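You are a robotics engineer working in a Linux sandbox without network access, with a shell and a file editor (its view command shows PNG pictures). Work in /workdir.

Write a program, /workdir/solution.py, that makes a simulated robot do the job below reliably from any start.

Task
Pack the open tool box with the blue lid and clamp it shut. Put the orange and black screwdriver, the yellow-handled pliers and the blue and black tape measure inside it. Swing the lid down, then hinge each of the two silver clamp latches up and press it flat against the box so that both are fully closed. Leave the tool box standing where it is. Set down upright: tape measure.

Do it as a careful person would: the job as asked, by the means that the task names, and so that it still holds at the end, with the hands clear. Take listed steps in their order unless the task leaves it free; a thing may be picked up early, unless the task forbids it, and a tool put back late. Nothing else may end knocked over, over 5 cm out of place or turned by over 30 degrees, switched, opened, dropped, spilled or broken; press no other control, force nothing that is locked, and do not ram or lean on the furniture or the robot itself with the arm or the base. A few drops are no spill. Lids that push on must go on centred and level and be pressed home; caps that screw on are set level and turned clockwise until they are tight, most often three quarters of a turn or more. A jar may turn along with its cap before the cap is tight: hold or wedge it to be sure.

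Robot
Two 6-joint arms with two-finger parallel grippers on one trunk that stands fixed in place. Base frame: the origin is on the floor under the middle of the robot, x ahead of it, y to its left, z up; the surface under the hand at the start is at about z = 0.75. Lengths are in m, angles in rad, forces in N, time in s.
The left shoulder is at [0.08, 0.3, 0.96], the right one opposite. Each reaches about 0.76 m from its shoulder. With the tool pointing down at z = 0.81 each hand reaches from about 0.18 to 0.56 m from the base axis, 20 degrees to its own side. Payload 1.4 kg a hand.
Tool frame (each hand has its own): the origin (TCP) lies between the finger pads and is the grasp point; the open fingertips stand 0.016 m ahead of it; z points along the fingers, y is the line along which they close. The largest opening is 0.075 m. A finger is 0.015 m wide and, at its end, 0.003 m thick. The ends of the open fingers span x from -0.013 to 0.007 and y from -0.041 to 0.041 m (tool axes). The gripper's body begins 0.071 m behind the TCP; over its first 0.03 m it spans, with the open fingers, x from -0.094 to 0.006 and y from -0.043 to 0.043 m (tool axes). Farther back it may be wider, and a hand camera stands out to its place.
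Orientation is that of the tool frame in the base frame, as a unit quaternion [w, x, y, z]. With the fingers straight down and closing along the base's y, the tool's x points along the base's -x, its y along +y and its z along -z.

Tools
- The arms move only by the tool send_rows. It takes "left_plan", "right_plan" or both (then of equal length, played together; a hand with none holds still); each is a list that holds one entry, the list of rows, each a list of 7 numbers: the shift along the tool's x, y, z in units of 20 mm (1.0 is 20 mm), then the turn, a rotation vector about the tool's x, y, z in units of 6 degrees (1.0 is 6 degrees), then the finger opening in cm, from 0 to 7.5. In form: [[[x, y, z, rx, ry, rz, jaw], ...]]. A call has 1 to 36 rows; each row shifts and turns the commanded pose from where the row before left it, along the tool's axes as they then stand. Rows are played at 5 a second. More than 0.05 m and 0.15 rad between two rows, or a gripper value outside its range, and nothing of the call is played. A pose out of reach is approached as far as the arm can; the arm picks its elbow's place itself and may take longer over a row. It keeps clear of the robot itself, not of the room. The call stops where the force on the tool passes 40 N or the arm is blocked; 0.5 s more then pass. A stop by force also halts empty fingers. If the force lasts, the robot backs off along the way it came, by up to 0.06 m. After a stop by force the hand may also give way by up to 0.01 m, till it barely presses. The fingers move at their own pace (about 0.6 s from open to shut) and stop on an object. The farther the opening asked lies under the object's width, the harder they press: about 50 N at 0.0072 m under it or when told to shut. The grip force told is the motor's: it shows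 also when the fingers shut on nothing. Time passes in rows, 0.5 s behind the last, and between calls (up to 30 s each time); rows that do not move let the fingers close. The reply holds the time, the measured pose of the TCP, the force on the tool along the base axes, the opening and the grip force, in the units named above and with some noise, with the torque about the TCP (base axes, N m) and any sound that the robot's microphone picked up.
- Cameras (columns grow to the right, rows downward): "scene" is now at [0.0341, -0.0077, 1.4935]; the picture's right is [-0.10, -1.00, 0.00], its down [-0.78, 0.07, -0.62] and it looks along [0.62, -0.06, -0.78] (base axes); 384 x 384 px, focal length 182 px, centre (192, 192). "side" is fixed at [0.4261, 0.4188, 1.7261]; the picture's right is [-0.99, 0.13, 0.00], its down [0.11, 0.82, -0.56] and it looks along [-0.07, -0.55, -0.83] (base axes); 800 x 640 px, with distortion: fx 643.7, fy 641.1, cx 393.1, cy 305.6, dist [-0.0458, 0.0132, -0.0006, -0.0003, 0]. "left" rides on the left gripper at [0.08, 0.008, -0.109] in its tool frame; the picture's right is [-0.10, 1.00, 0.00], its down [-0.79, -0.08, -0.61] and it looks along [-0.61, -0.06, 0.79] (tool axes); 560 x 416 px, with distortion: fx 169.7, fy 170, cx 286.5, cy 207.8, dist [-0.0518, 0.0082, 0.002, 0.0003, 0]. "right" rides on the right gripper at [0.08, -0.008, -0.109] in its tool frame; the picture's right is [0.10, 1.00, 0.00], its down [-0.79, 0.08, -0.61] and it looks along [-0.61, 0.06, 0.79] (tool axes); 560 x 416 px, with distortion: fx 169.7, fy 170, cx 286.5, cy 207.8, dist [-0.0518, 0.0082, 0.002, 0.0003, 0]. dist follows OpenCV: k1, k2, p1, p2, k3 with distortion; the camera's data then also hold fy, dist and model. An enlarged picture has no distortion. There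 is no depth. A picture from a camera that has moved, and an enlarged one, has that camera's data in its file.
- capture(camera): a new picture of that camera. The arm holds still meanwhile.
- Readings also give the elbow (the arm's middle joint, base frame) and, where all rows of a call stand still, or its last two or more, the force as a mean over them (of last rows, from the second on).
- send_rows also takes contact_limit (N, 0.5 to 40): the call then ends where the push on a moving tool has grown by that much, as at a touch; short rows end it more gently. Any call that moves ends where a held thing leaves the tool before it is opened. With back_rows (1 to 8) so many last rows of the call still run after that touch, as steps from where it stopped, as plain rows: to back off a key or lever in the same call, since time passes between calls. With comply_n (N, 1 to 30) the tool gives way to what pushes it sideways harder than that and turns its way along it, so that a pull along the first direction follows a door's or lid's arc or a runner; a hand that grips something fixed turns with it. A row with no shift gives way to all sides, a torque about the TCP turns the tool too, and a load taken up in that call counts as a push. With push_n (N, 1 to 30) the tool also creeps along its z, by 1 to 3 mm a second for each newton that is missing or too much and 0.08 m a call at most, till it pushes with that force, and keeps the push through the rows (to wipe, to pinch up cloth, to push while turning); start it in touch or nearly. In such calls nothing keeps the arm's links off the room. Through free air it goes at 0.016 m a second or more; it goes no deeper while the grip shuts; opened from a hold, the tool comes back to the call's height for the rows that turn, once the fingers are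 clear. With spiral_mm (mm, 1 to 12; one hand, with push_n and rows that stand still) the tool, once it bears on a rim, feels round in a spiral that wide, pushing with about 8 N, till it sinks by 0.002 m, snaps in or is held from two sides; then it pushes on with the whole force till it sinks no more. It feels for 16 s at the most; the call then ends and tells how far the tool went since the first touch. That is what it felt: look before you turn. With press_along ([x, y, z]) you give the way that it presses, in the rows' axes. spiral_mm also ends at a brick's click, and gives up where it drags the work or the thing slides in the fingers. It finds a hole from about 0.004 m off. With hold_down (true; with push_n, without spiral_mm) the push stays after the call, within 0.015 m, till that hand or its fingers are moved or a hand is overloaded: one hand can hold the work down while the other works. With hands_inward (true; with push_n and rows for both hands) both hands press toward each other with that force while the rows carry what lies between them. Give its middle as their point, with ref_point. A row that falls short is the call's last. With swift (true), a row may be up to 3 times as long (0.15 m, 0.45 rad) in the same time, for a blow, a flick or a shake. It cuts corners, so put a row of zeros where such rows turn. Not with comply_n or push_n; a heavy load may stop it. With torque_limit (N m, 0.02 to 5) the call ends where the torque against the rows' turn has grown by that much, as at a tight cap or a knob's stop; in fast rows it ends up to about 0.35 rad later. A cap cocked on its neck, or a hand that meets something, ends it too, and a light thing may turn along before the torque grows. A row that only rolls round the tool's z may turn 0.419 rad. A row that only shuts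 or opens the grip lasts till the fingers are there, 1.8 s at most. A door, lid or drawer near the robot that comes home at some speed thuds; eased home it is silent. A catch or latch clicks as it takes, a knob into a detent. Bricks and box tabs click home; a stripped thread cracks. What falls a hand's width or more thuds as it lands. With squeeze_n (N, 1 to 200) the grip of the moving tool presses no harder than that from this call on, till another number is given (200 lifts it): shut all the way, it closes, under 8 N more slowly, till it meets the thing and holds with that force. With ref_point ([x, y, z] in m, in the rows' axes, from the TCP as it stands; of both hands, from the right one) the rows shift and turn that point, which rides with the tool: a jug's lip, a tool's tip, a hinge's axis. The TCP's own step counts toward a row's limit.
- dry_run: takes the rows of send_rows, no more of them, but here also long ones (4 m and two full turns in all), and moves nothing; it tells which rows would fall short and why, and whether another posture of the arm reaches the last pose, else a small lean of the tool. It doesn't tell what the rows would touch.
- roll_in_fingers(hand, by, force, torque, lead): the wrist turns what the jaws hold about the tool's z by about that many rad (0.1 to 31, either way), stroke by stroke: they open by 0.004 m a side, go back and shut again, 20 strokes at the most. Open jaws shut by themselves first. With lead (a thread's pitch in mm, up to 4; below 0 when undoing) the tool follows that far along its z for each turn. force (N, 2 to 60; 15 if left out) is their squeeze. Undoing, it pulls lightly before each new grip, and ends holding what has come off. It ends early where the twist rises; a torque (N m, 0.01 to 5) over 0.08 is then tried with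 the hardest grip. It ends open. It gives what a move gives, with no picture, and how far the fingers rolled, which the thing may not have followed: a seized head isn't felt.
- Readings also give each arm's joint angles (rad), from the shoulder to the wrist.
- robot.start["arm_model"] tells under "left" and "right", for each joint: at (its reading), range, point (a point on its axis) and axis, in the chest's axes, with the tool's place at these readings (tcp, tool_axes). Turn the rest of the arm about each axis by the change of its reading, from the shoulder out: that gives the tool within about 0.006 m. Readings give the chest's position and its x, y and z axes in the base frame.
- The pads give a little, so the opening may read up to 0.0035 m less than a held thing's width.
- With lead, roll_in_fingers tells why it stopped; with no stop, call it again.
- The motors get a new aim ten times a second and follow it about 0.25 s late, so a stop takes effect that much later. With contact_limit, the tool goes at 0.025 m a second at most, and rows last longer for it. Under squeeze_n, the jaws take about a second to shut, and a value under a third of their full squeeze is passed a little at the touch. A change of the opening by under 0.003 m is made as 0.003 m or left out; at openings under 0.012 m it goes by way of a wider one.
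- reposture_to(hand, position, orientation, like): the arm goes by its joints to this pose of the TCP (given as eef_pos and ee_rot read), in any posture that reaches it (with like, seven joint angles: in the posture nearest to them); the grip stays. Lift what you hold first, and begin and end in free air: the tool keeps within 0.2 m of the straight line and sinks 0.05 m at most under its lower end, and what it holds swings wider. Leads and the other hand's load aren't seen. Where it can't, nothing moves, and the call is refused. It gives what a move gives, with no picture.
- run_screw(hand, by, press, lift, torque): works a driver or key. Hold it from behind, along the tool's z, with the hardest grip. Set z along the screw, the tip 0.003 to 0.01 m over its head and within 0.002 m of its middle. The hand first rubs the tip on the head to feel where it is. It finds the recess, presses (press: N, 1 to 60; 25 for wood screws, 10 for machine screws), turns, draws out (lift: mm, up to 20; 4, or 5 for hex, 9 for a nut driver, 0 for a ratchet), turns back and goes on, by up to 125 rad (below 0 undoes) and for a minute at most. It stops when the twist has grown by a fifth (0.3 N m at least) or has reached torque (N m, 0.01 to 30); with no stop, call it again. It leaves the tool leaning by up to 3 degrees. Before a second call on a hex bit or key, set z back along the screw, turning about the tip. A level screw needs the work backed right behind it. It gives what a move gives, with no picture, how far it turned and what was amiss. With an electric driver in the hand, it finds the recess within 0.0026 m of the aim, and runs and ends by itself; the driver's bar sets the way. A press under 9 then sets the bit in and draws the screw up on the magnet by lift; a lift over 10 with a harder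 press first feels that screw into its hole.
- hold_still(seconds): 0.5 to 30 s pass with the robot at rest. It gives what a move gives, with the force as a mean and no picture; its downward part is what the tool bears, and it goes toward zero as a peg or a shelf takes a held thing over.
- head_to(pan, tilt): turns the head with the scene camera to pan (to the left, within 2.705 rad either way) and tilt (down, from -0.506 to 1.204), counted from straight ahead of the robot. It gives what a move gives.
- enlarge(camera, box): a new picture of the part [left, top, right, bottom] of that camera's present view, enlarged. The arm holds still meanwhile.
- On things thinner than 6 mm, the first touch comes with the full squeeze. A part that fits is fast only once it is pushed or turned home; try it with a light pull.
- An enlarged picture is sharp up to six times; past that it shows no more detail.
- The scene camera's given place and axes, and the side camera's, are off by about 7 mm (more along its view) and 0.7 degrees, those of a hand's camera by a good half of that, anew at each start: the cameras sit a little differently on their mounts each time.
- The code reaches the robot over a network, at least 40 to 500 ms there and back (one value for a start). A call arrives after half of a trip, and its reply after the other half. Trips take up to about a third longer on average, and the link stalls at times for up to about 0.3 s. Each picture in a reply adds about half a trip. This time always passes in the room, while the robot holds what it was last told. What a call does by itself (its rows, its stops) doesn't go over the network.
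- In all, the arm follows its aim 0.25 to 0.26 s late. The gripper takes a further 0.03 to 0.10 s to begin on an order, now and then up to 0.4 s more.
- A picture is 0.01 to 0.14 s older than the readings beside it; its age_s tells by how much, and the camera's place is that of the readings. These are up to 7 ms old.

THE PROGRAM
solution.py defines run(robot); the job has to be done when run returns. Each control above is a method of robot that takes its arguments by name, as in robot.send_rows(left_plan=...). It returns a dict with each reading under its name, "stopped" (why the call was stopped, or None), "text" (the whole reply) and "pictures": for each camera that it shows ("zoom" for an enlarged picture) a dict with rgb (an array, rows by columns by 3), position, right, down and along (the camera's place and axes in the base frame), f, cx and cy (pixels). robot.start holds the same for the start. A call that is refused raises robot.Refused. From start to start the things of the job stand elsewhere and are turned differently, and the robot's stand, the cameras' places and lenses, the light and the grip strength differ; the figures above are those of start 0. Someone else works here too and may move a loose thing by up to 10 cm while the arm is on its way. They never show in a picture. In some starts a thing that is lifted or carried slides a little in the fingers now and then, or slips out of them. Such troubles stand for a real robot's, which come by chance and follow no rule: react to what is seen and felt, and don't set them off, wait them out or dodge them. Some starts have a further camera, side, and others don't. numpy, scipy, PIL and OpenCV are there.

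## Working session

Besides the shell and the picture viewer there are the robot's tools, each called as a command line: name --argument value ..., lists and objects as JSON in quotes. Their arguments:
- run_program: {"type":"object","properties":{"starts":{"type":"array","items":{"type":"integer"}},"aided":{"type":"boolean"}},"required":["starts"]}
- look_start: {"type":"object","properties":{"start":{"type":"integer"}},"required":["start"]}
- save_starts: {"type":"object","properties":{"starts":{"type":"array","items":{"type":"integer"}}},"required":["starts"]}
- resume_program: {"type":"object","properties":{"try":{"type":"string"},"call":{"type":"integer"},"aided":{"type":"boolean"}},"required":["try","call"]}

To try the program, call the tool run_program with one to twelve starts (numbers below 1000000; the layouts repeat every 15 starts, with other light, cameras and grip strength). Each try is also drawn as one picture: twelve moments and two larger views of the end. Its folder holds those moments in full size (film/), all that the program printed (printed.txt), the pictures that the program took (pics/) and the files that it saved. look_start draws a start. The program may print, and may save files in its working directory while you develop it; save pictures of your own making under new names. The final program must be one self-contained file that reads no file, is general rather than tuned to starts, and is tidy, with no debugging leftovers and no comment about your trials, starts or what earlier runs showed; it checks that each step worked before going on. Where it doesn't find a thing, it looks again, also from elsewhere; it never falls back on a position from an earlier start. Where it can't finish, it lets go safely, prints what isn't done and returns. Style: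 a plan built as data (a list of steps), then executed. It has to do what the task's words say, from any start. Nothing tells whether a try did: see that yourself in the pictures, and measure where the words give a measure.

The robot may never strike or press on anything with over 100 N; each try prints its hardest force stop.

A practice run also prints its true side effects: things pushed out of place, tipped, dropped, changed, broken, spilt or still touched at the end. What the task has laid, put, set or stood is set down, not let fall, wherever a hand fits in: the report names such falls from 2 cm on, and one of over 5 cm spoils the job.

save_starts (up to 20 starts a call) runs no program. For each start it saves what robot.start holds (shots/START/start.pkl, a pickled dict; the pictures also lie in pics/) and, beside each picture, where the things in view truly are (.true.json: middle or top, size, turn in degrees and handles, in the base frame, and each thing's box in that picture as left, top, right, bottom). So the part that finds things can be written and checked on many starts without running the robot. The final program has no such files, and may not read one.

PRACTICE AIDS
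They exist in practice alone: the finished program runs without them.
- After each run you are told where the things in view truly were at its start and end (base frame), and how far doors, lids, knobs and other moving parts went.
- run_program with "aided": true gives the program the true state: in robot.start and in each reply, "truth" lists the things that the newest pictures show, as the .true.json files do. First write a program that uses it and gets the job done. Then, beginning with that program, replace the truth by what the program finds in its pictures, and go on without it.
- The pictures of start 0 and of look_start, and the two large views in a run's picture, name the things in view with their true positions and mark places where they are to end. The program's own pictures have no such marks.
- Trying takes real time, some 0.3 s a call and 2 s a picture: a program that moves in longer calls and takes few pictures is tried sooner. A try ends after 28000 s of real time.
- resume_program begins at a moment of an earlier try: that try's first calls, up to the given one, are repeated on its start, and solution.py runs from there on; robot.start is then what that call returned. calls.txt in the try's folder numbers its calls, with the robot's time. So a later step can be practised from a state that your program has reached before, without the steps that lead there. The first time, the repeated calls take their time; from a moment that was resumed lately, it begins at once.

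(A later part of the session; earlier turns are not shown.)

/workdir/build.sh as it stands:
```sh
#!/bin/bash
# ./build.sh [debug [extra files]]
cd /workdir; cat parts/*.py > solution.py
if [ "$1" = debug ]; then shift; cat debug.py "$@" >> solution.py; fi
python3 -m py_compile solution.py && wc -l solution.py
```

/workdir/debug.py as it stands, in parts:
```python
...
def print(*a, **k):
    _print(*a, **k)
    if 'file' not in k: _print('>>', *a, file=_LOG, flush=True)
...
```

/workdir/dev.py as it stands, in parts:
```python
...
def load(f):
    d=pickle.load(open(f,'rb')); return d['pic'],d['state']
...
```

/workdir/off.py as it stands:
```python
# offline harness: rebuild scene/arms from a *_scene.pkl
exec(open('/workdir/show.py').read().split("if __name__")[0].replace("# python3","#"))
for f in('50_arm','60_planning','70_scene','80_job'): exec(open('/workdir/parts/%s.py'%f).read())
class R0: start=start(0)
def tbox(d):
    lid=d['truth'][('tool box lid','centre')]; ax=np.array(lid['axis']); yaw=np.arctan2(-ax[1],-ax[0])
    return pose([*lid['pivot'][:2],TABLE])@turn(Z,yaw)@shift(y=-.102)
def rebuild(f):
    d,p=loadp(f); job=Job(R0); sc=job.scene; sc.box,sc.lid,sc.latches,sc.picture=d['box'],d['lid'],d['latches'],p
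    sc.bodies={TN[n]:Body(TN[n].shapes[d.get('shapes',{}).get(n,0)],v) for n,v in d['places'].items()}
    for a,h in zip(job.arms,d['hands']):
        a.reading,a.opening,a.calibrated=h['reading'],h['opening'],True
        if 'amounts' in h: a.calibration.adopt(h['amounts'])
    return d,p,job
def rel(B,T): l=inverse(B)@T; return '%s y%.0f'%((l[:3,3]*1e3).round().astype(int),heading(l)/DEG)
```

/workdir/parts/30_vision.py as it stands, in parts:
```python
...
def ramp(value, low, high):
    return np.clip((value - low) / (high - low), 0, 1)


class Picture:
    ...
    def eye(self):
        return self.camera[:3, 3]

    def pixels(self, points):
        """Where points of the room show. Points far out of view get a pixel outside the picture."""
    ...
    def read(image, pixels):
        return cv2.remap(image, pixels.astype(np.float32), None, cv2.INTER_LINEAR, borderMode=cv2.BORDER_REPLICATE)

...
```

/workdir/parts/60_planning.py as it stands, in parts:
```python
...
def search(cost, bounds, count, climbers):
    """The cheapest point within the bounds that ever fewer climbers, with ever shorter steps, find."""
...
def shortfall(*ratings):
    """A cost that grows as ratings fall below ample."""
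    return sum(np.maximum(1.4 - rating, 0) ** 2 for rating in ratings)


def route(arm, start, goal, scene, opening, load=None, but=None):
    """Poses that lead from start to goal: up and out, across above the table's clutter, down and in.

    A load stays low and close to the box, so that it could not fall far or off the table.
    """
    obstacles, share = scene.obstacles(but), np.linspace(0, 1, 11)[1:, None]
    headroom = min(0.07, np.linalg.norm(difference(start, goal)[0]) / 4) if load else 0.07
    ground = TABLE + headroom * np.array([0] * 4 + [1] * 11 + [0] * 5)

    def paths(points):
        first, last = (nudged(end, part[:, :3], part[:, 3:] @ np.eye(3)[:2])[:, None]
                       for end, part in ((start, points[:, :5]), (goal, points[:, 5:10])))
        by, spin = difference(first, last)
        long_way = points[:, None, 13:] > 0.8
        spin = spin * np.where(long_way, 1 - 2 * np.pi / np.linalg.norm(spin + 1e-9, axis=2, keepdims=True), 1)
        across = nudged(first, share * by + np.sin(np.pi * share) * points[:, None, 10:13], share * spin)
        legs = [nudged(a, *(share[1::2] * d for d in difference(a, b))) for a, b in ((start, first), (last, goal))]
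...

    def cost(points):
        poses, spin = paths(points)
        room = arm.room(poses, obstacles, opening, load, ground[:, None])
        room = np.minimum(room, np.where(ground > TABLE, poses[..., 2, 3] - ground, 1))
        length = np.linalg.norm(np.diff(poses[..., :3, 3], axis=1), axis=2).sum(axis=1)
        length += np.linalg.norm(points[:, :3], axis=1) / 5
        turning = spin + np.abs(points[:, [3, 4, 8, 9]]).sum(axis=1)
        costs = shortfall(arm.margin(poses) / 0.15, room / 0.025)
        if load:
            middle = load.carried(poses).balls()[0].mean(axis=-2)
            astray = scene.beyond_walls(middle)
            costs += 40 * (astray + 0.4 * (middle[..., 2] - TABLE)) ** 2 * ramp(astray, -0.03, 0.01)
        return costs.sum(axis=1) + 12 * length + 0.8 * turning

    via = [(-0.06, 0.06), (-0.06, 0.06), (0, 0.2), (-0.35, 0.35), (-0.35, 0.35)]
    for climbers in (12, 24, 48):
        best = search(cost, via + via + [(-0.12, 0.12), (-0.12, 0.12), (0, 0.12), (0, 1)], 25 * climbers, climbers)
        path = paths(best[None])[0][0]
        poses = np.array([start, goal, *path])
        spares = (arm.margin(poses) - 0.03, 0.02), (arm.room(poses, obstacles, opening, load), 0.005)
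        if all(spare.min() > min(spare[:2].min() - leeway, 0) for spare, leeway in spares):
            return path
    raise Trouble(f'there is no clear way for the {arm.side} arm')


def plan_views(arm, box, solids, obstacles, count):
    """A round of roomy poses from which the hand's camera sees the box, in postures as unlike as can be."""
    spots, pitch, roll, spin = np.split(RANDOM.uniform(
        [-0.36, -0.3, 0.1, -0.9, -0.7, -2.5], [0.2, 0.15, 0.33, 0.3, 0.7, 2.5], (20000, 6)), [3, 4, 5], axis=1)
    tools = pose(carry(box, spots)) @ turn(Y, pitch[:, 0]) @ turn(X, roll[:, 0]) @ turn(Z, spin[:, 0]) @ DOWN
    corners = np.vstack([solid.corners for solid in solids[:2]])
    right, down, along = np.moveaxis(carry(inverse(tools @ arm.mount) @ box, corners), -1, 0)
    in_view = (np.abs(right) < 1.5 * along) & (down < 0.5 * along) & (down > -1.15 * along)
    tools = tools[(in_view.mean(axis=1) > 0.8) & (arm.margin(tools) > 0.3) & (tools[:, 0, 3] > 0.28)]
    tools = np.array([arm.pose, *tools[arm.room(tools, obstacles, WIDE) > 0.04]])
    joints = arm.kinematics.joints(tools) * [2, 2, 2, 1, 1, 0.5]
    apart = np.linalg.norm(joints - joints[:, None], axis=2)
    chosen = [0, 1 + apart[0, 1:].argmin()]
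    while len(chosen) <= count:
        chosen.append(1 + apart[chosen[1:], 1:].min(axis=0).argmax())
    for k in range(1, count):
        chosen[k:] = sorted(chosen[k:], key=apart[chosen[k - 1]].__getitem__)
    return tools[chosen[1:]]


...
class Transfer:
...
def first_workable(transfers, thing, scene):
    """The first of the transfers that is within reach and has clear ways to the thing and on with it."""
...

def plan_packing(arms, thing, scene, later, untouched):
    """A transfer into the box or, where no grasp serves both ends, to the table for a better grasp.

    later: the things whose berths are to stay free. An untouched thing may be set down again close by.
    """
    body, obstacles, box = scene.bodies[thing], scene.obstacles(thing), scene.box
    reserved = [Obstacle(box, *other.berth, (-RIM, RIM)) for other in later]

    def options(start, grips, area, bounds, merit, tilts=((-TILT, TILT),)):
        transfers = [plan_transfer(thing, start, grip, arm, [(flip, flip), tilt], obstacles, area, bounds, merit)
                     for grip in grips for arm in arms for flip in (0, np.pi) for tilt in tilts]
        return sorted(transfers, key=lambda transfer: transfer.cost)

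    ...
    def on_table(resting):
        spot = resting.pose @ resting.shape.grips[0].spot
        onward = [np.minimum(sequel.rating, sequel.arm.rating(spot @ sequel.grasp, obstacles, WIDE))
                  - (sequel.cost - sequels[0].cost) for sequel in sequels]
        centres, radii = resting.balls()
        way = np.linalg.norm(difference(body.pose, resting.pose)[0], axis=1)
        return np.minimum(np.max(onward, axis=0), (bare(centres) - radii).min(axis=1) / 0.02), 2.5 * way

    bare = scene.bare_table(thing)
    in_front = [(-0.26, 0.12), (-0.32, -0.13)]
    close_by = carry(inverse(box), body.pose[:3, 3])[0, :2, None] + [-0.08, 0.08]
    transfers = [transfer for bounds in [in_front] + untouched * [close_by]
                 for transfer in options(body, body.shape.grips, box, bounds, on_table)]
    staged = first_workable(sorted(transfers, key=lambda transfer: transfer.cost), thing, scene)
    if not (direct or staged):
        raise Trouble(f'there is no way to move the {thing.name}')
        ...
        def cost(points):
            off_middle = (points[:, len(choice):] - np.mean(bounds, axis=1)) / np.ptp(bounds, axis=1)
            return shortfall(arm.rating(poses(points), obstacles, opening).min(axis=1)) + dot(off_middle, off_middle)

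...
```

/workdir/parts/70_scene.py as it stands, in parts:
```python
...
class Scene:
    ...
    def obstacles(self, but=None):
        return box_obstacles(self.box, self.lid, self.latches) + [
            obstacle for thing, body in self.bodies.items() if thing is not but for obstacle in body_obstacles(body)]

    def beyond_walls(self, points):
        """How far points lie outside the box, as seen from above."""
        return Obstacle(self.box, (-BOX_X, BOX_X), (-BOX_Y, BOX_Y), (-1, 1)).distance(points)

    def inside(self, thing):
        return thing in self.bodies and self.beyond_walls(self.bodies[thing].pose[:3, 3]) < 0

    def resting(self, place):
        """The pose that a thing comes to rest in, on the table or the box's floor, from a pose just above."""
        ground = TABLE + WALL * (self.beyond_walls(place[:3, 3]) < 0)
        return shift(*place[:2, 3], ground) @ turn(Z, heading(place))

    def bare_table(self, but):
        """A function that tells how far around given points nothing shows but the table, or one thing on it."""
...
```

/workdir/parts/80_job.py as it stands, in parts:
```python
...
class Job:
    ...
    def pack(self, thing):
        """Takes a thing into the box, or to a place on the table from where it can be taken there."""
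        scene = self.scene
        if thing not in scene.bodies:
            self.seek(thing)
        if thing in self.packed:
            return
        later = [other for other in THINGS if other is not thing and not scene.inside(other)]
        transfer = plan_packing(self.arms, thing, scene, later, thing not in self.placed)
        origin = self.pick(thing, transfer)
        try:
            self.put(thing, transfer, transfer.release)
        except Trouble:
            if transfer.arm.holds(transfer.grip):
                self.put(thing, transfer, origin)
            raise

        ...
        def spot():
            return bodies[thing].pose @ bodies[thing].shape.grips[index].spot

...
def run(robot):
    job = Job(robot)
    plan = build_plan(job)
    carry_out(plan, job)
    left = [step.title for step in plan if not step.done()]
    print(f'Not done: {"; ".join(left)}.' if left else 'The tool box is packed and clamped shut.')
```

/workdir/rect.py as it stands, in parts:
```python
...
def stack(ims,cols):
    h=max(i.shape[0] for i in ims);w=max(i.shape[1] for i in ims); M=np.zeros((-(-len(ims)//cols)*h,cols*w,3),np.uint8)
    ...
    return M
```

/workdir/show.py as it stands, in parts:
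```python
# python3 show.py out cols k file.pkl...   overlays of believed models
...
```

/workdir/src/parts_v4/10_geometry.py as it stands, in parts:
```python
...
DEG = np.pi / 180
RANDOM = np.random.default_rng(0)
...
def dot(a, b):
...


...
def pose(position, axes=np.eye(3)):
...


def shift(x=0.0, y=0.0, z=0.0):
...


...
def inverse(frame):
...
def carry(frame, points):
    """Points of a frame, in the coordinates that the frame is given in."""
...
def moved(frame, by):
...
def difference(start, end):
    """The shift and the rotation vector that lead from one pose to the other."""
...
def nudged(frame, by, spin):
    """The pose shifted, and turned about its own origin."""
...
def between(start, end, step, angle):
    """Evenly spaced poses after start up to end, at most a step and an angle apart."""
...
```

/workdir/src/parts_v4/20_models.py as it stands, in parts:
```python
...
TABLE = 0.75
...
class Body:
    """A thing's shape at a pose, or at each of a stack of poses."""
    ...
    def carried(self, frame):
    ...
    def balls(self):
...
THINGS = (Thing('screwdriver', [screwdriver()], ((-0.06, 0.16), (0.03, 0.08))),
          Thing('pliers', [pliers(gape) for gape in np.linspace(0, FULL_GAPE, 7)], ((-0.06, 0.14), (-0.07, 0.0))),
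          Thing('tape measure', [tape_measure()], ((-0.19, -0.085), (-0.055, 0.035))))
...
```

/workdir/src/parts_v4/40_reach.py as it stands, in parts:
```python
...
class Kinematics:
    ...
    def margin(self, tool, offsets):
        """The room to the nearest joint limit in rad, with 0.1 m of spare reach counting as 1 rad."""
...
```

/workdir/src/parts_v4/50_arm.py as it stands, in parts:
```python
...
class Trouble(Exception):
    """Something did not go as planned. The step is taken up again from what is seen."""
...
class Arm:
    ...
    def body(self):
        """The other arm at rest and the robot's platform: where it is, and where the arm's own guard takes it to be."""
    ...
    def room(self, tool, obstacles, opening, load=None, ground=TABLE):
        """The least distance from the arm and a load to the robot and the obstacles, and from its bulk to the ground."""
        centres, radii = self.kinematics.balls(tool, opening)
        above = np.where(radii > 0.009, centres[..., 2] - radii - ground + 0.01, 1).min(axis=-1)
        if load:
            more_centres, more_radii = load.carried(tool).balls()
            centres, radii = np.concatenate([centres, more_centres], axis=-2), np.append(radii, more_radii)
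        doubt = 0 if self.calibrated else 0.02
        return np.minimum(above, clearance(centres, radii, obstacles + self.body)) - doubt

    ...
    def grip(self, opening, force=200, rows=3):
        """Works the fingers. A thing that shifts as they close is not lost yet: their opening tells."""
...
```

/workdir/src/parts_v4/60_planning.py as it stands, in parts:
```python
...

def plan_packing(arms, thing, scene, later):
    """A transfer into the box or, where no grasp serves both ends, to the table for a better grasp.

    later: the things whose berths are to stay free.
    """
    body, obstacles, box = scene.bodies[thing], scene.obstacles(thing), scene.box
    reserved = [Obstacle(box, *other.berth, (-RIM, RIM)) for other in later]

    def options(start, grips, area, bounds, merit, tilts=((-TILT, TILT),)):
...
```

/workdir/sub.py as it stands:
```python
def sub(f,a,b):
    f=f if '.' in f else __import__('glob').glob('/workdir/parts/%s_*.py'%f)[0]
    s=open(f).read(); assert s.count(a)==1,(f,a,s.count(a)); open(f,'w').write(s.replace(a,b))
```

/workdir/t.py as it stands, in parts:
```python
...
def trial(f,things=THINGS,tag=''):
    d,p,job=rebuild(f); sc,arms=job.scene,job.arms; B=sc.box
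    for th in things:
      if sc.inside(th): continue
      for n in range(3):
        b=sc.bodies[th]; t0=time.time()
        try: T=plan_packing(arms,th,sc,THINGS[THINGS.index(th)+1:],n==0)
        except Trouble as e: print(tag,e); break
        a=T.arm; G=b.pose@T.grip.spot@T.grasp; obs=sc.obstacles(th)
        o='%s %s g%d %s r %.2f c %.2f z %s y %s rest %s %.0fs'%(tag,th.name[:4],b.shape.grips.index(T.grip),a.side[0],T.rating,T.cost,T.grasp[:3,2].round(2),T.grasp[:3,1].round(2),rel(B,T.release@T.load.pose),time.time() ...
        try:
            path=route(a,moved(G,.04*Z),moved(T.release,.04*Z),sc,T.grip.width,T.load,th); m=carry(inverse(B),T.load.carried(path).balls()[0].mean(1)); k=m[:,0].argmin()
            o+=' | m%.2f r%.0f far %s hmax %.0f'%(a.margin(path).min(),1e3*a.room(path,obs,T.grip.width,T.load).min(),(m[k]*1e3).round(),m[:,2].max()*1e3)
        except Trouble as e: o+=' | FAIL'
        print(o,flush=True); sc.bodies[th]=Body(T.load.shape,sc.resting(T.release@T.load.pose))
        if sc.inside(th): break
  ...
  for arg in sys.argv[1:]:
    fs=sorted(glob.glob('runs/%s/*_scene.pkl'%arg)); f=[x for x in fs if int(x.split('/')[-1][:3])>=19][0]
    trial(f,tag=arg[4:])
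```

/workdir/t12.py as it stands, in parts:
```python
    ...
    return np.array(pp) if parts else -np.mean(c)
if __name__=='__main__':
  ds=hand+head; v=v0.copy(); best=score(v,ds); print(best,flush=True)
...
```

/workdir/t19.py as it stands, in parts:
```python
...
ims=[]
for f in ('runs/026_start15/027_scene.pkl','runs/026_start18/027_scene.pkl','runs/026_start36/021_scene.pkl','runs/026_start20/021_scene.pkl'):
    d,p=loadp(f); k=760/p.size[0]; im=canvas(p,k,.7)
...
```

```bash
cd /workdir; grep -h "PLAN pliers" runs/025_start*/log.txt runs/024_start*/log.txt | cut -c1-120; cat > t22.py <<'EOF'
from off import *
import glob
for arg in sys.argv[1:]:
    fs=sorted(glob.glob('runs/%s/*_scene.pkl'%arg)); f=[x for x in fs if int(x.split('/')[-1][:3])>=19][0]
    d,p,job=rebuild(f); sc,arms=job.scene,job.arms; B=sc.box; th=THINGS[1]
    sc.bodies[THINGS[0]]=Body(THINGS[0].shapes[0],B@shift(.05,.05,.004))
    import off
    old=off.first_workable
    def fw(tr,thing,scene):
        for T in tr[:5]:
            b=scene.bodies[thing]; G=b.pose@T.grip.spot@T.grasp; obs=scene.obstacles(thing)
            print('  ',arg,T.arm.side[0],b.shape.grips.index(T.grip),'r %.2f c %.2f'%(T.rating,T.cost),rel(B,T.release@T.load.pose),'pick m %.2f room %.0f'%(T.arm.margin(G),1e3*T.arm.room(G,obs,T.grip.opening)),'put m %.2f room %.0f'%(T.arm.margin(T.release),1e3*T.arm.room(T.release,obs,T.grip.loose)))
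        print(); return old(tr,thing,scene)
    off.first_workable=fw
    print(arg,[ (a.calibration.base*1e3).round() for a in arms],[(a.calibration.offsets/DEG).round() for a in arms])
    plan_packing(arms,th,sc,THINGS[2:],True); off.first_workable=old
EOF
export OMP_NUM_THREADS=1 OPENBLAS_NUM_THREADS=1; (python3 t22.py 026_start18 > a.txt 2>&1 &  python3 t22.py 025_start14 > b.txt 2>&1; wait); cat a.txt b.txt
```

```text
[82 200s] PLAN pliers grip 1 left rating 1.33 z [-0.08  0.12 -0.99] y [-0.01 -0.99 -0.12] rest [-255 -223    0] y122
[87 235s] PLAN pliers grip 0 left rating 1.08 z [-0.7  -0.03 -0.71] y [ 0.   -1.    0.04] rest [3 3 6] y160
[81 238s] PLAN pliers grip 1 left rating 1.35 z [-0.03  0.1  -0.99] y [-0.01 -0.99 -0.1 ] rest [-239 -234    0] y131
[90 283s] PLAN pliers grip 0 left rating 1.34 z [-0.68 -0.01 -0.73] y [ 0.01 -1.   -0.  ] rest [ 11 -25   9] y-168
[114 333s] PLAN pliers grip 0 left rating 1.19 z [-0.69 -0.03 -0.72] y [ 0.02 -1.    0.02] rest [ 11 -24   5] y-176
[80 222s] PLAN pliers grip 1 left rating 0.87 z [-0.19  0.14 -0.97] y [-0.01 -0.99 -0.15] rest [-238 -241    0] y109
[117 309s] PLAN pliers grip 0 right rating 0.88 z [-0.41 -0.01 -0.91] y [-0.04  1.    0.01] rest [13 -5  9] y175
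[81 208s] PLAN pliers grip 1 right rating 0.78 z [-0.55  0.34 -0.76] y [-0.17 -0.94 -0.3 ] rest [ -23 -320    0] y133
[119 290s] PLAN pliers grip 0 right rating 1.38 z [-0.22  0.03 -0.98] y [-0.02 -1.   -0.02] rest [ 20 -19   4] y-178
[83 214s] PLAN pliers grip 1 left rating 0.95 z [-0.26  0.21 -0.94] y [-0.01 -0.98 -0.22] rest [-253 -253    0] y145
[93 256s] PLAN pliers grip 0 left rating 1.02 z [-0.64  0.   -0.77] y [ 0.01 -1.   -0.02] rest [-221 -245    0] y158
[137 345s] PLAN pliers grip 0 right rating 0.96 z [-0.43  0.01 -0.91] y [ 0.05  1.   -0.01] rest [  4 -10   9] y167
[89 212s] PLAN pliers grip 0 left rating 0.85 z [ 0.05  0.07 -1.  ] y [-0.06 -1.   -0.07] rest [-259 -147    3] y131
[125 288s] PLAN pliers grip 0 right rating 0.88 z [ 0.58 -0.04 -0.81] y [-0.03  1.   -0.06] rest [ 84 -34   4] y-2
[148 333s] PLAN pliers grip 0 right rating 0.83 z [ 0.49  0.   -0.87] y [-0.04  1.   -0.02] rest [ 78 -27   4] y1
[167 374s] PLAN pliers grip 0 right rating 0.90 z [ 0.61  0.05 -0.79] y [-0.08  1.    0.  ] rest [ 89 -35   6] y-2
[81 198s] PLAN pliers grip 1 left rating 1.32 z [-0.    0.1  -0.99] y [-0.01 -0.99 -0.1 ] rest [-259 -218    0] y122
[118 271s] PLAN pliers grip 0 right rating 1.36 z [-0.28 -0.04 -0.96] y [-0.01  1.   -0.03] rest [26 -6  6] y167
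[85 197s] PLAN pliers grip 1 left rating 1.36 z [-0.11  0.12 -0.99] y [ 0.   -0.99 -0.12] rest [-260 -189    0] y113
[122 268s] PLAN pliers grip 0 right rating 1.36 z [-0.22 -0.02 -0.98] y [-0.02  1.   -0.02] rest [31 -8  5] y170
[83 202s] PLAN pliers grip 1 left rating 0.72 z [-0.18  0.15 -0.97] y [-0.01 -0.99 -0.16] rest [-260 -229    0] y110
[122 278s] PLAN pliers grip 0 left rating 0.64 z [-0.71  0.06 -0.71] y [-0.03 -1.   -0.05] rest [  1 -33   4] y171
[90 224s] PLAN pliers grip 1 left rating 0.69 z [-0.01  0.12 -0.99] y [-0.   -0.99 -0.12] rest [-260 -221    1] y131
[130 302s] PLAN pliers grip 0 left rating 0.70 z [-0.69  0.03 -0.73] y [-0.03 -1.   -0.01] rest [  4 -41   9] y-173
[79 212s] PLAN pliers grip 1 right rating 0.68 z [-0.52  0.38 -0.77] y [-0.16 -0.93 -0.34] rest [ 113 -272    0] y-100
[84 255s] PLAN pliers grip 2 left rating 0.84 z [-0.66  0.34 -0.67] y [-0.13 -0.93 -0.34] rest [-125 -244    5] y161
[124 344s] PLAN pliers grip 0 right rating 0.87 z [ 0.26  0.02 -0.97] y [ 0.01 -1.   -0.02] rest [ 31 -23   4] y-9
026_start18 [array([-12.,   6.,   3.]), array([-20.,   5.,   6.])] [array([ 0.,  0.,  1., -0.,  2., -3.]), array([-0.,  1.,  0., -2., -1., -1.])]
   026_start18 l 0 r -0.50 c 6.10 [-23   0   9] y131 pick m -0.13 room -64 put m 0.06 room 3
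   026_start18 l 0 r -0.32 c 6.73 [-51 -83   9] y-91 pick m 0.05 room 5 put m 0.38 room -5
   026_start18 r 0 r -3.54 c 26.19 [  5 -16   4] y-176 pick m -0.89 room -17 put m 0.18 room 6
   026_start18 r 0 r -3.89 c 30.21 [ 58 -10   6] y-168 pick m -0.97 room -13 put m 0.26 room 5

   026_start18 l 2 r 0.71 c 2.18 [-150 -286    0] y-82 pick m 0.34 room 21 put m 0.38 room 32
   026_start18 l 2 r 0.17 c 2.58 [-248  192   11] y-46 pick m 0.31 room 25 put m 0.77 room 18
   026_start18 l 1 r -0.10 c 2.74 [-252  205    1] y-113 pick m 0.36 room 22 put m 0.47 room 48
   026_start18 l 1 r 0.32 c 2.82 [-227 -280    0] y141 pick m 0.52 room 26 put m 0.79 room 46
   026_start18 l 1 r 0.54 c 3.18 [-126 -262    5] y-57 pick m 0.13 room 9 put m 0.38 room 26

025_start14 [array([17., -7., -1.]), array([ 24., -10.,   5.])] [array([ 1.,  0., -0.,  2.,  4.,  2.]), array([1., 0., 0., 1., 1., 2.])]
   025_start14 l 0 r -0.52 c 6.27 [-54   3   8] y134 pick m -0.13 room -55 put m 0.08 room 3
   025_start14 l 0 r -0.32 c 6.76 [-51 -83   9] y-92 pick m 0.05 room 4 put m 0.37 room -5
   025_start14 r 0 r -3.60 c 26.51 [  2 -12   7] y-180 pick m -0.90 room -29 put m 0.23 room 7
   025_start14 r 0 r -3.57 c 26.70 [ 37 -16   4] y-172 pick m -0.89 room -29 put m 0.21 room 6

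   025_start14 l 2 r 0.67 c 2.25 [-153 -285    0] y-81 pick m 0.36 room 22 put m 0.45 room 30
   025_start14 l 1 r 0.61 c 2.32 [-130 -296    1] y-133 pick m 0.38 room 27 put m 0.70 room 20
   025_start14 l 1 r -0.10 c 2.76 [-253  185    2] y-133 pick m 0.37 room 21 put m 0.44 room 47
   025_start14 l 2 r -0.10 c 2.85 [-272  177    0] y-104 pick m 0.35 room 21 put m 0.51 room 24
   025_start14 l 0 r 0.43 c 2.97 [-136 -227    3] y131 pick m 0.21 room 6 put m 0.53 room 30
```

```bash
cd /workdir; cat > t21.py <<'EOF'
from off import *
import glob
ims=[]
for r in ['026_start11','026_start13','026_start15','026_start18','026_start20','026_start36','025_start14','025_start5']:
    L=open('runs/%s/log.txt'%r).read(); import re
    f='runs/%s/'%r+re.findall(r'(\d+_scene.pkl)',L[:L.index('===== put the pliers')])[-1]; print(f)
    d,p,job=rebuild(f); B=d['box']
    u,v=np.meshgrid(np.arange(-.5,.3,.004),np.arange(.45,-.5,-.004))
    P=carry(B,np.stack([u,v,0*u],-1).reshape(-1,3)).reshape(*u.shape,3); px=p.pixels(P)
    rgb=p.read(p.rgb,px); l=job.scene.bare_table(THINGS[1])(P)
    a=(np.clip(rgb[...,::-1],0,1)*255).astype(np.uint8); b=np.repeat(np.clip(l*3000+60*(l>0),0,255).astype(np.uint8)[...,None],3,2)
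    ims.append(np.hstack([a,b]))
cv2.imwrite('v.png',stack(ims,4))
EOF
python3 t21.py
```

```text
runs/026_start11/031_scene.pkl
runs/026_start13/039_scene.pkl
runs/026_start15/027_scene.pkl
runs/026_start18/027_scene.pkl
runs/026_start20/027_scene.pkl
runs/026_start36/030_scene.pkl
runs/025_start14/027_scene.pkl
runs/025_start5/027_scene.pkl
```

View /workdir/v.png

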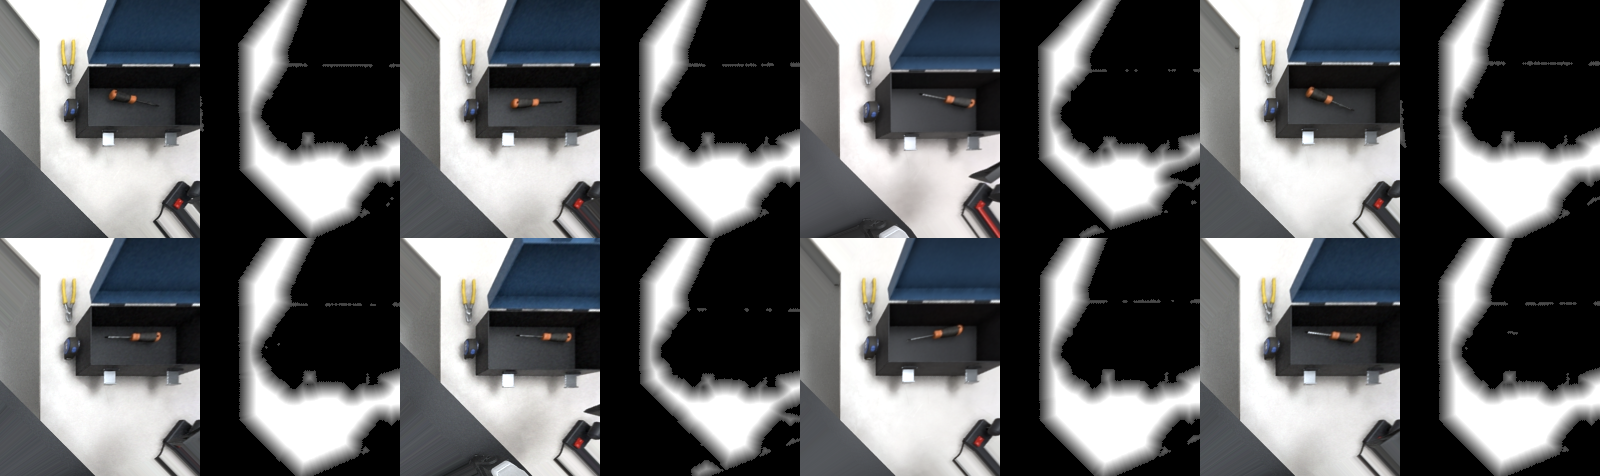

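```bash
cd /workdir; cat > t23.py <<'EOF'
from off import *
import off,re
W=sys.argv[1]
src=open('parts/60_planning.py').read().replace('costs += 40 *','costs += WW *'); exec(src,off.__dict__)
def before(r,what='pliers'):
    L=open('runs/%s/log.txt'%r).read(); return 'runs/%s/'%r+re.findall(r'(\d+_scene.pkl)',L[:L.index('===== put the '+what)])[-1]
for r in sys.argv[2:]:
  d,p,job=rebuild(before(r)); sc,arms=job.scene,job.arms; B=sc.box; th=THINGS[1]; b0=sc.bodies[th]
  for first in (True,False):
    sc.bodies[th]=b0
    for n in range(3):
        off.WW=40; b=sc.bodies[th]
        T=off.plan_packing(arms,th,sc,THINGS[2:],n==0 and first); a=T.arm; G=b.pose@T.grip.spot@T.grasp; obs=sc.obstacles(th)
        o='%s %d g%d %s r %.2f c %.2f rest %s'%(r[4:],first,b.shape.grips.index(T.grip),a.side[0],T.rating,T.cost,rel(B,T.release@T.load.pose))
        for off.WW in eval(W):
          try:
            path=off.route(a,moved(G,.04*Z),moved(T.release,.04*Z),sc,T.grip.width,T.load,th); m=carry(inverse(B),T.load.carried(path).balls()[0].mean(1)); k=(m[:,0]-.4*m[:,2]).argmin()
            o+=' | m%.2f r%.0f %s'%(a.margin(path).min(),1e3*a.room(path,obs,T.grip.width,T.load).min(),(m[k]*1e3).round().astype(int))
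          except Trouble as e: o+=' | FAIL'
        print(o,flush=True); sc.bodies[th]=Body(T.load.shape,sc.resting(T.release@T.load.pose))
        if sc.inside(th): break
        if n==0 and first and carry(inverse(B),sc.bodies[th].pose[:3,3])[0,1]<0: first=None
    if first is None: break
EOF
export OMP_NUM_THREADS=1 OPENBLAS_NUM_THREADS=1; (python3 t23.py "(0,40,150)" 026_start15 026_start18 026_start36 025_start5 > a.txt 2>&1 &  python3 t23.py "(0,40,150)" 026_start11 026_start20 025_start14 026_start13 > b.txt 2>&1; wait); cat a.txt b.txt
```

```text
start15 1 g0 l r 1.05 c 0.63 rest [-287  132    0] y-93 | m0.39 r15 [-304  183   57] | m0.42 r15 [-287  137   48] | m0.44 r15 [-288  135   47]
start15 1 g0 r r 1.11 c 0.24 rest [ 12 -26   5] y-180 | m0.28 r25 [-309   75  123] | m0.38 r20 [-296   64   95] | m0.38 r2 [-270   67  131]
start15 0 g0 l r 0.74 c 1.51 rest [-259 -157    0] y130 | m0.38 r7 [-328   36  119] | m0.38 r7 [-261  -48  149] | FAIL
start15 0 g0 r r 1.13 c 0.16 rest [ 31 -11   4] y0 | m0.47 r25 [-222 -152  156] | m0.44 r25 [-240 -121  155] | m0.28 r18 [-218 -111  169]
start18 1 g2 l r 0.72 c 2.02 rest [-214 -224    1] y-74 | m0.36 r21 [-312  -22   98] | m0.36 r19 [-268   87  145] | FAIL
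Traceback (most recent call last):
  File "/workdir/t23.py", line 14, in <module>
    o='%s %d g%d %s r %.2f c %.2f rest %s'%(r[4:],first,b.shape.grips.index(T.grip),a.side[0],T.rating,T.cost,rel(B,T.release@T.load.pose))
      ~~~~~~~~~~~~~~~~~~~~~~~~~~~~~~~~~~~~^~~~~~~~~~~~~~~~~~~~~~~~~~~~~~~~~~~~~~~~~~~~~~~~~~~~~~~~~~~~~~~~~~~~~~~~~~~~~~~~~~~~~~~~~~~~~~~~~
TypeError: %d format: a real number is required, not NoneType
start11 1 g1 l r 0.44 c 1.58 rest [-246  203    7] y-55 | m0.38 r24 [-249  224   68] | m0.35 r18 [-294  182   65] | m0.20 r15 [-267  119   98]
start11 1 g0 l r 0.81 c 1.46 rest [  1 -25   4] y3 | m0.18 r13 [-331  204  141] | m0.18 r13 [-322  196  123] | m0.18 r9 [-273  166  100]
start11 0 g2 l r 0.68 c 1.90 rest [-246 -175    0] y155 | m0.37 r23 [-344  101  144] | m0.54 r14 [-268  -41  148] | FAIL
start11 0 g0 r r 0.81 c 0.59 rest [  5 -25   4] y175 | m0.19 r20 [-230 -170  145] | m0.23 r19 [-230 -137  156] | m0.21 r14 [-223 -107  166]
start20 1 g2 l r 0.92 c 1.87 rest [-247 -166    7] y139 | m0.31 r21 [-358   21  163] | m0.50 r14 [-301  181   87] | FAIL
Traceback (most recent call last):
  File "/workdir/t23.py", line 14, in <module>
    o='%s %d g%d %s r %.2f c %.2f rest %s'%(r[4:],first,b.shape.grips.index(T.grip),a.side[0],T.rating,T.cost,rel(B,T.release@T.load.pose))
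      ~~~~~~~~~~~~~~~~~~~~~~~~~~~~~~~~~~~~^~~~~~~~~~~~~~~~~~~~~~~~~~~~~~~~~~~~~~~~~~~~~~~~~~~~~~~~~~~~~~~~~~~~~~~~~~~~~~~~~~~~~~~~~~~~~~~~~
TypeError: %d format: a real number is required, not NoneType
```

```bash
cd /workdir; cat > e1.py <<'EOF'
from sub import sub
sub('60', '''def plan_packing(arms, thing, scene, later, untouched):''', '''def plan_packing(arms, thing, scene, later):''')
sub('60', ''' An untouched thing may be set down again close by.
''', '''
''')
sub('60', '''        way = np.linalg.norm(difference(body.pose, resting.pose)[0], axis=1)
        return np.minimum(np.max(onward, axis=0), (bare(centres) - radii).min(axis=1) / 0.02), 2.5 * way

    bare = scene.bare_table(thing)
    in_front = [(-0.26, 0.12), (-0.32, -0.13)]
    close_by = carry(inverse(box), body.pose[:3, 3])[0, :2, None] + [-0.08, 0.08]
    transfers = [transfer for bounds in [in_front] + untouched * [close_by]
                 for transfer in options(body, body.shape.grips, box, bounds, on_table)]
    staged = first_workable(sorted(transfers, key=lambda transfer: transfer.cost), thing, scene)
''', '''        return np.minimum(np.max(onward, axis=0), 0.4 + (bare(centres) - radii).min(axis=1) / 0.03), 0

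    bare, in_front = scene.bare_table(thing), [(-0.26, 0.12), (-0.32, -0.13)]
    staged = first_workable(options(body, body.shape.grips, box, in_front, on_table), thing, scene)
''')
sub('80', "later, thing not in self.placed)", "later)")
sub('60', '''    def cost(points):
        poses, spin = paths(points)''', '''    def cost(caution, points):
        poses, spin = paths(points)''')
sub('60', "costs += 40 * (astray", "costs += caution * (astray")
sub('60', '''    for climbers in (12, 24, 48):
        best = search(cost, via + via + [(-0.12, 0.12), (-0.12, 0.12), (0, 0.12), (0, 1)], 25 * climbers, climbers)
''', '''    bounds = via + via + [(-0.12, 0.12), (-0.12, 0.12), (0, 0.12), (0, 1)]
    for climbers, caution in ((24 if load else 12, 40), (24, 25), (48, 10)):
        best = search(partial(cost, caution), bounds, 25 * climbers, climbers)
''')
sub('60', '''    headroom = min(0.07, np.linalg.norm(difference(start, goal)[0]) / 4) if load else 0.07
    ground = TABLE + headroom * np.array([0] * 4 + [1] * 11 + [0] * 5)
''', '''    ground = TABLE + np.array([0] * 4 + [0.07] * 11 + [0] * 5)
''')
EOF
python3 e1.py; ./build.sh debug
cat > t.py <<'EOF'
# python3 t.py run[:thing] ...   offline planner test from the saved scene before that thing's step
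from off import *
import re
def before(r,what='pliers'):
    L=open('runs/%s/log.txt'%r).read(); return 'runs/%s/'%r+re.findall(r'(\d+_scene.pkl)',L[:L.index('===== put the '+what)])[-1]
def trial(job,th,tag=''):
    sc,arms=job.scene,job.arms; B=sc.box
    for n in range(3):
        b=sc.bodies[th]; t0=time.time()
        try: T=plan_packing(arms,th,sc,[t for t in THINGS if t is not th and not sc.inside(t)])
        except Trouble as e: print(tag,e); break
        a=T.arm; G=b.pose@T.grip.spot@T.grasp; obs=sc.obstacles(th)
        o='%s %s g%d %s r %.2f c %.2f z %s rest %s %.0fs'%(tag,th.name[:4],b.shape.grips.index(T.grip),a.side[0],T.rating,T.cost,T.grasp[:3,2].round(2),rel(B,T.release@T.load.pose),time.time()-t0)
        try:
            path=route(a,moved(G,.04*Z),moved(T.release,.04*Z),sc,T.grip.width,T.load,th); m=carry(inverse(B),T.load.carried(path).balls()[0].mean(1)); k=(m[:,0]-.4*m[:,2]).argmin()
            o+=' | m%.2f r%.0f far %s'%(a.margin(path).min(),1e3*a.room(path,obs,T.grip.width,T.load).min(),(m[k]*1e3).round().astype(int))
        except Trouble as e: o+=' | FAIL'
        print(o,flush=True); sc.bodies[th]=Body(T.load.shape,sc.resting(T.release@T.load.pose))
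        if sc.inside(th): break
if __name__=='__main__':
  for arg in sys.argv[1:]:
    r,w=(arg.split(':')+['pliers'])[:2]
    trial(rebuild(before(r,w))[2],[t for t in THINGS if t.name.startswith(w)][0],r[4:])
EOF
export OMP_NUM_THREADS=1 OPENBLAS_NUM_THREADS=1; (python3 t.py 026_start15 026_start18 026_start36 025_start5 024_start6 > a.txt 2>&1 &  python3 t.py 026_start11 026_start20 025_start14 026_start13 025_start21 > b.txt 2>&1; wait); cat a.txt b.txt
```

```text
1694 solution.py
start15 plie g0 l r 0.95 c 0.57 z [-0.05  0.08 -1.  ] rest [-259 -140    3] y138 22s | m0.44 r6 far [-277  163   91]
start15 plie g0 r r 1.07 c 0.30 z [-0.25 -0.06 -0.97] rest [ 7 -6  5] y160 2s | m0.40 r26 far [-250 -131  137]
start18 plie g2 l r 0.74 c 0.94 z [-0.24  0.24 -0.94] rest [-239 -226    5] y-80 17s | m0.44 r11 far [-267  -11  154]
start18 plie g0 l r 0.88 c 1.00 z [ 0.71  0.02 -0.71] rest [  5 -35   8] y11 2s | m0.21 r13 far [-237 -141  157]
start36 plie g1 l r 0.40 c 1.99 z [ 0.37  0.33 -0.87] rest [   0 -307    7] y-104 19s | m0.10 r-24 far [-281   12  148]
start36 plie g0 r r 1.07 c 0.21 z [ 0.12 -0.01 -0.99] rest [ 17 -17   4] y-9 2s | m0.22 r24 far [ 15 -61 194]
start5 plie g1 l r 0.83 c 0.80 z [-0.25  0.22 -0.94] rest [-233 -248    1] y175 17s | m0.59 r20 far [-302   12  141]
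start5 plie g0 r r 0.76 c 0.91 z [ 0.53 -0.07 -0.85] rest [ 11 -17   7] y-7 2s | m0.18 r16 far [-235 -180  101]
start6 plie g1 r r 0.43 c 2.22 z [-0.53  0.1  -0.84] rest [ -63 -270    1] y154 20s | m0.17 r15 far [-300   24  179]
start6 plie g0 r r 0.73 c 0.65 z [-0.37  0.   -0.93] rest [ 17 -41   6] y175 2s | m0.34 r19 far [ -66 -185  161]
start11 plie g1 l r 0.69 c 0.93 z [-0.08  0.12 -0.99] rest [-232 -259    0] y153 21s | m0.41 r1 far [-285  179   98]
start11 plie g0 r r 0.66 c 0.91 z [ 0.39  0.05 -0.92] rest [  8 -18   5] y-7 2s | m0.27 r14 far [-210 -118  164]
start20 plie g1 l r 0.94 c 0.69 z [-0.25  0.24 -0.94] rest [-227 -287    0] y167 17s | m0.40 r18 far [-303    4  135]
start20 plie g0 r r 0.91 c 0.53 z [ 0.53  0.   -0.85] rest [ 10 -14   8] y-11 2s | m0.17 r18 far [-223 -201   98]
start14 plie g1 l r 0.41 c 1.42 z [-0.19  0.15 -0.97] rest [-163 -292    0] y177 17s | m0.42 r23 far [-307  -25  131]
start14 plie g0 r r 0.47 c 1.42 z [ 0.47 -0.05 -0.88] rest [ 31 -15   6] y4 19s | m0.12 r8 far [-157 -209   91]
start13 plie g2 l r 0.52 c 1.27 z [-0.2   0.26 -0.95] rest [-177 -212    4] y-179 21s | FAIL
start13 plie g0 r r 0.54 c 1.35 z [-0.25  0.01 -0.97] rest [ 87 -13   7] y177 2s | m0.15 r10 far [-178 -125  211]
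start21 plie g1 r r 0.49 c 1.64 z [-0.53  0.23 -0.82] rest [  50 -283    0] y132 20s | m0.15 r17 far [-305   54  154]
start21 plie g0 r r 1.21 c 0.07 z [-0.07  0.02 -1.  ] rest [ 29 -18   4] y162 2s | m0.38 r26 far [ 44 -21 183]
```

```bash
cd /workdir; cat > e1.py <<'EOF'
import re
p='parts/60_planning.py'; s=open(p).read()
a=s.index('def route('); b=s.index('def plan_views(')
s=s[:a]+'''def tension(first, second):
    """A cost that keeps the poses of a path close together and evenly spaced."""
    by, spin = difference(first, second)
    return 200 * dot(by, by) + 5 * dot(spin, spin)


def eased(path, strain):
    """The path after its poses have moved, by turns, to where strain and tension are less."""
    for stride in np.geomspace(0.012, 0.002, 30):
        for first in (1, 2):
            free = np.arange(first, len(path) - 1, 2)
            steps = stride * RANDOM.normal(size=(12, len(free), 6))
            steps[0] = 0
            tries = nudged(path[free], steps[..., :3], 6 * steps[..., 3:])
            costs = strain(tries) + tension(tries, path[free - 1]) + tension(tries, path[free + 1])
            path[free] = tries[costs.argmin(axis=0), np.arange(len(free))]
    return path


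def route(arm, start, goal, scene, opening, load=None, but=None):
    """Poses that lead from start to goal: up and out, across above the table's clutter, down and in.

    A load stays low and close to the box, so that it could not fall far or off the table.
    """
    obstacles, share = scene.obstacles(but), np.linspace(0, 1, 11)[1:, None]

    def paths(points):
        first, last = (nudged(end, part[:, :3], part[:, 3:] @ np.eye(3)[:2])[:, None]
                       for end, part in ((start, points[:, :5]), (goal, points[:, 5:10])))
        by, spin = difference(first, last)
        long_way = points[:, None, 13:] > 0.8
        spin = spin * np.where(long_way, 1 - 2 * np.pi / np.linalg.norm(spin + 1e-9, axis=2, keepdims=True), 1)
        across = nudged(first, share * by + np.sin(np.pi * share) * points[:, None, 10:13], share * spin)
        legs = [nudged(a, *(share[1::2] * d for d in difference(a, b))) for a, b in ((start, first), (last, goal))]
        return np.concatenate([np.broadcast_to(start, first.shape), legs[0], across, legs[1]], axis=1)

    def strain(poses, caution=0):
        away = np.min([np.linalg.norm((poses - end)[..., :2, 3], axis=-1) for end in (start, goal)], axis=0)
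        ground = TABLE + np.clip(away - 0.03, 0, 0.07)
        room = np.minimum(arm.room(poses, obstacles, opening, load, ground[..., None]), poses[..., 2, 3] - ground)
        costs = shortfall(arm.margin(poses) / 0.15, room / 0.025)
        if load and caution:
            middle = load.carried(poses).balls()[0].mean(axis=-2)
            astray = scene.beyond_walls(middle)
            costs += caution * (astray + 0.4 * (middle[..., 2] - TABLE)) ** 2 * ramp(astray, -0.03, 0.01)
        return costs

    def cost(points):
        poses = paths(points)
        return strain(poses).sum(axis=1) + tension(poses[:, :-1], poses[:, 1:]).sum(axis=1)

    via = [(-0.06, 0.06), (-0.06, 0.06), (0, 0.2), (-0.35, 0.35), (-0.35, 0.35)]
    bounds = via + via + [(-0.12, 0.12), (-0.12, 0.12), (0, 0.12), (0, 1)]
    for climbers, caution in ((12, 40), (24, 25), (48, 10)):
        path = paths(search(cost, bounds, 25 * climbers, climbers)[None])[0]
        path = eased(path, partial(strain, caution=caution))
        poses = np.concatenate([[start, goal], *(between(*ends, 0.01, 0.05) for ends in zip(path, path[1:]))])
        spares = (arm.margin(poses) - 0.03, 0.02), (arm.room(poses, obstacles, opening, load), 0.005)
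        if all(spare.min() > min(spare[:2].min() - leeway, 0) for spare, leeway in spares):
            return path[1:]
    raise Trouble(f'there is no clear way for the {arm.side} arm')


'''+s[b:]
open(p,'w').write(s)
from sub import sub
sub('50','''        """The least distance from the arm and a load to the robot and the obstacles, and from its bulk to the ground."""
        centres, radii = self.kinematics.balls(tool, opening)
        above = np.where(radii > 0.009, centres[..., 2] - radii - ground + 0.01, 1).min(axis=-1)
        if load:
            more_centres, more_radii = load.carried(tool).balls()
            centres, radii = np.concatenate([centres, more_centres], axis=-2), np.append(radii, more_radii)
''','''        """The least distance from the arm and a load to the robot, the obstacles and the ground.

        The fingertips may touch the ground.
        """
        centres, radii = self.kinematics.balls(tool, opening)
        tips = radii < 0.009
        if load:
            more_centres, more_radii = load.carried(tool).balls()
            centres, radii = np.concatenate([centres, more_centres], axis=-2), np.append(radii, more_radii)
            tips = np.append(tips, more_radii < 0)
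        above = np.where(tips, 1, centres[..., 2] - radii - ground + 0.01).min(axis=-1)
''')
EOF
python3 e1.py; ./build.sh debug
sed -i 's/o+=. | m%.2f r%.0f far %s.%(a.margin(path).min(),1e3\*a.room(path,obs,T.grip.width,T.load).min(),/rm=1e3*a.room(path,obs,T.grip.width,T.load); o+=" | m%.2f r%.0f@%d (%.0f..%.0f) step %.0f far %s"%(a.margin(path).min(),rm.min(),rm.argmin(),rm[0],rm[-1],1e3*np.linalg.norm(np.diff(path[:,:3,3],axis=0),axis=1).max(),/' t.py
export OMP_NUM_THREADS=1 OPENBLAS_NUM_THREADS=1; (python3 t.py 026_start15 026_start18 026_start36 025_start5 024_start6 > a.txt 2>&1 &  python3 t.py 026_start11 026_start20 025_start14 026_start13 025_start21 > b.txt 2>&1; wait); cat a.txt b.txt
```

```text
1718 solution.py
start15 plie g0 l r 0.99 c 0.62 z [-0.07  0.08 -0.99] rest [-259 -151    0] y133 18s | m0.35 r4@19 (32..4) step 43 far [-292   84  119]
start15 plie g0 r r 1.21 c 0.22 z [-0.34 -0.01 -0.94] rest [ 15 -10   5] y163 2s | m0.33 r26@19 (33..26) step 41 far [-246 -140  115]
start18 plie g2 l r 0.78 c 0.92 z [-0.19  0.3  -0.94] rest [-137 -315    1] y-82 16s | m0.34 r23@19 (29..23) step 70 far [-268   75  119]
start18 plie g0 l r 0.85 c 1.14 z [ 0.7   0.06 -0.71] rest [  3 -23   4] y0 2s | m0.20 r15@19 (28..15) step 49 far [-130 -160  148]
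start36 plie g1 l r 0.47 c 1.89 z [ 0.37  0.26 -0.89] rest [  -7 -311    8] y-105 18s | m0.12 r-26@19 (32..-26) step 68 far [-281   72  142]
start36 plie g0 r r 1.07 c 0.19 z [ 0.2   0.01 -0.98] rest [ 33 -22   4] y-10 2s | m0.28 r24@19 (36..24) step 34 far [   1 -120  164]
start5 plie g1 l r 0.79 c 0.84 z [-0.24  0.23 -0.94] rest [-237 -281    1] y157 16s | m0.39 r24@6 (31..32) step 54 far [-320   19  120]
start5 plie g0 r r 0.74 c 0.75 z [ 0.43  0.03 -0.9 ] rest [  7 -13   8] y-13 2s | m0.20 r14@19 (50..14) step 36 far [-226 -230   58]
start6 plie g1 l r 0.51 c 1.99 z [ 0.44 -0.05 -0.9 ] rest [-141 -235    7] y-50 18s | m0.21 r15@19 (30..15) step 76 far [-266   58  136]
start6 plie g0 r r 0.63 c 1.12 z [-0.21 -0.09 -0.97] rest [ 35 -41   7] y176 2s | m0.18 r18@19 (31..18) step 41 far [-182 -175  122]
start11 plie g2 l r 0.73 c 0.91 z [-0.15  0.24 -0.96] rest [-220 -211    0] y167 19s | m0.42 r25@12 (30..25) step 62 far [-295   52  126]
start11 plie g0 r r 0.76 c 0.73 z [ 0.68 -0.04 -0.73] rest [ 10 -27   4] y2 2s | m0.21 r19@19 (34..19) step 42 far [-219 -178  106]
start20 plie g1 l r 1.01 c 0.66 z [-0.25  0.24 -0.94] rest [-225 -269    0] y171 15s | m0.49 r23@19 (33..23) step 60 far [-299   88  113]
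start20 plie g0 r r 0.86 c 0.59 z [ 0.51  0.05 -0.86] rest [ 11 -14   6] y-9 2s | m0.20 r17@19 (33..17) step 42 far [-210 -199  100]
start14 plie g2 l r 0.51 c 1.29 z [-0.24  0.27 -0.93] rest [-139 -284    0] y-78 16s | m0.39 r27@18 (30..41) step 66 far [-264   39  132]
start14 plie g0 r r 0.65 c 1.44 z [-0.71 -0.   -0.71] rest [ 25 -13   4] y-173 2s | m0.21 r11@19 (33..11) step 71 far [-135 -257   34]
start13 plie g2 l r 0.51 c 1.26 z [-0.18  0.23 -0.96] rest [-185 -211    1] y178 17s | m0.34 r11@19 (29..11) step 64 far [-286   38  126]
start13 plie g0 r r 0.45 c 1.34 z [-0.25  0.01 -0.97] rest [ 85 -14   7] y178 19s | m0.13 r8@19 (33..8) step 59 far [-179 -201   39]
start21 plie g1 r r 0.45 c 1.65 z [-0.54  0.09 -0.84] rest [  81 -282    5] y-116 18s | m0.26 r25@6 (30..37) step 72 far [-285   71  136]
start21 plie g0 r r 1.32 c 0.09 z [-0.23  0.03 -0.97] rest [ 16 -18   4] y-177 2s | m0.48 r25@3 (33..27) step 60 far [ 28 -58 166]
```

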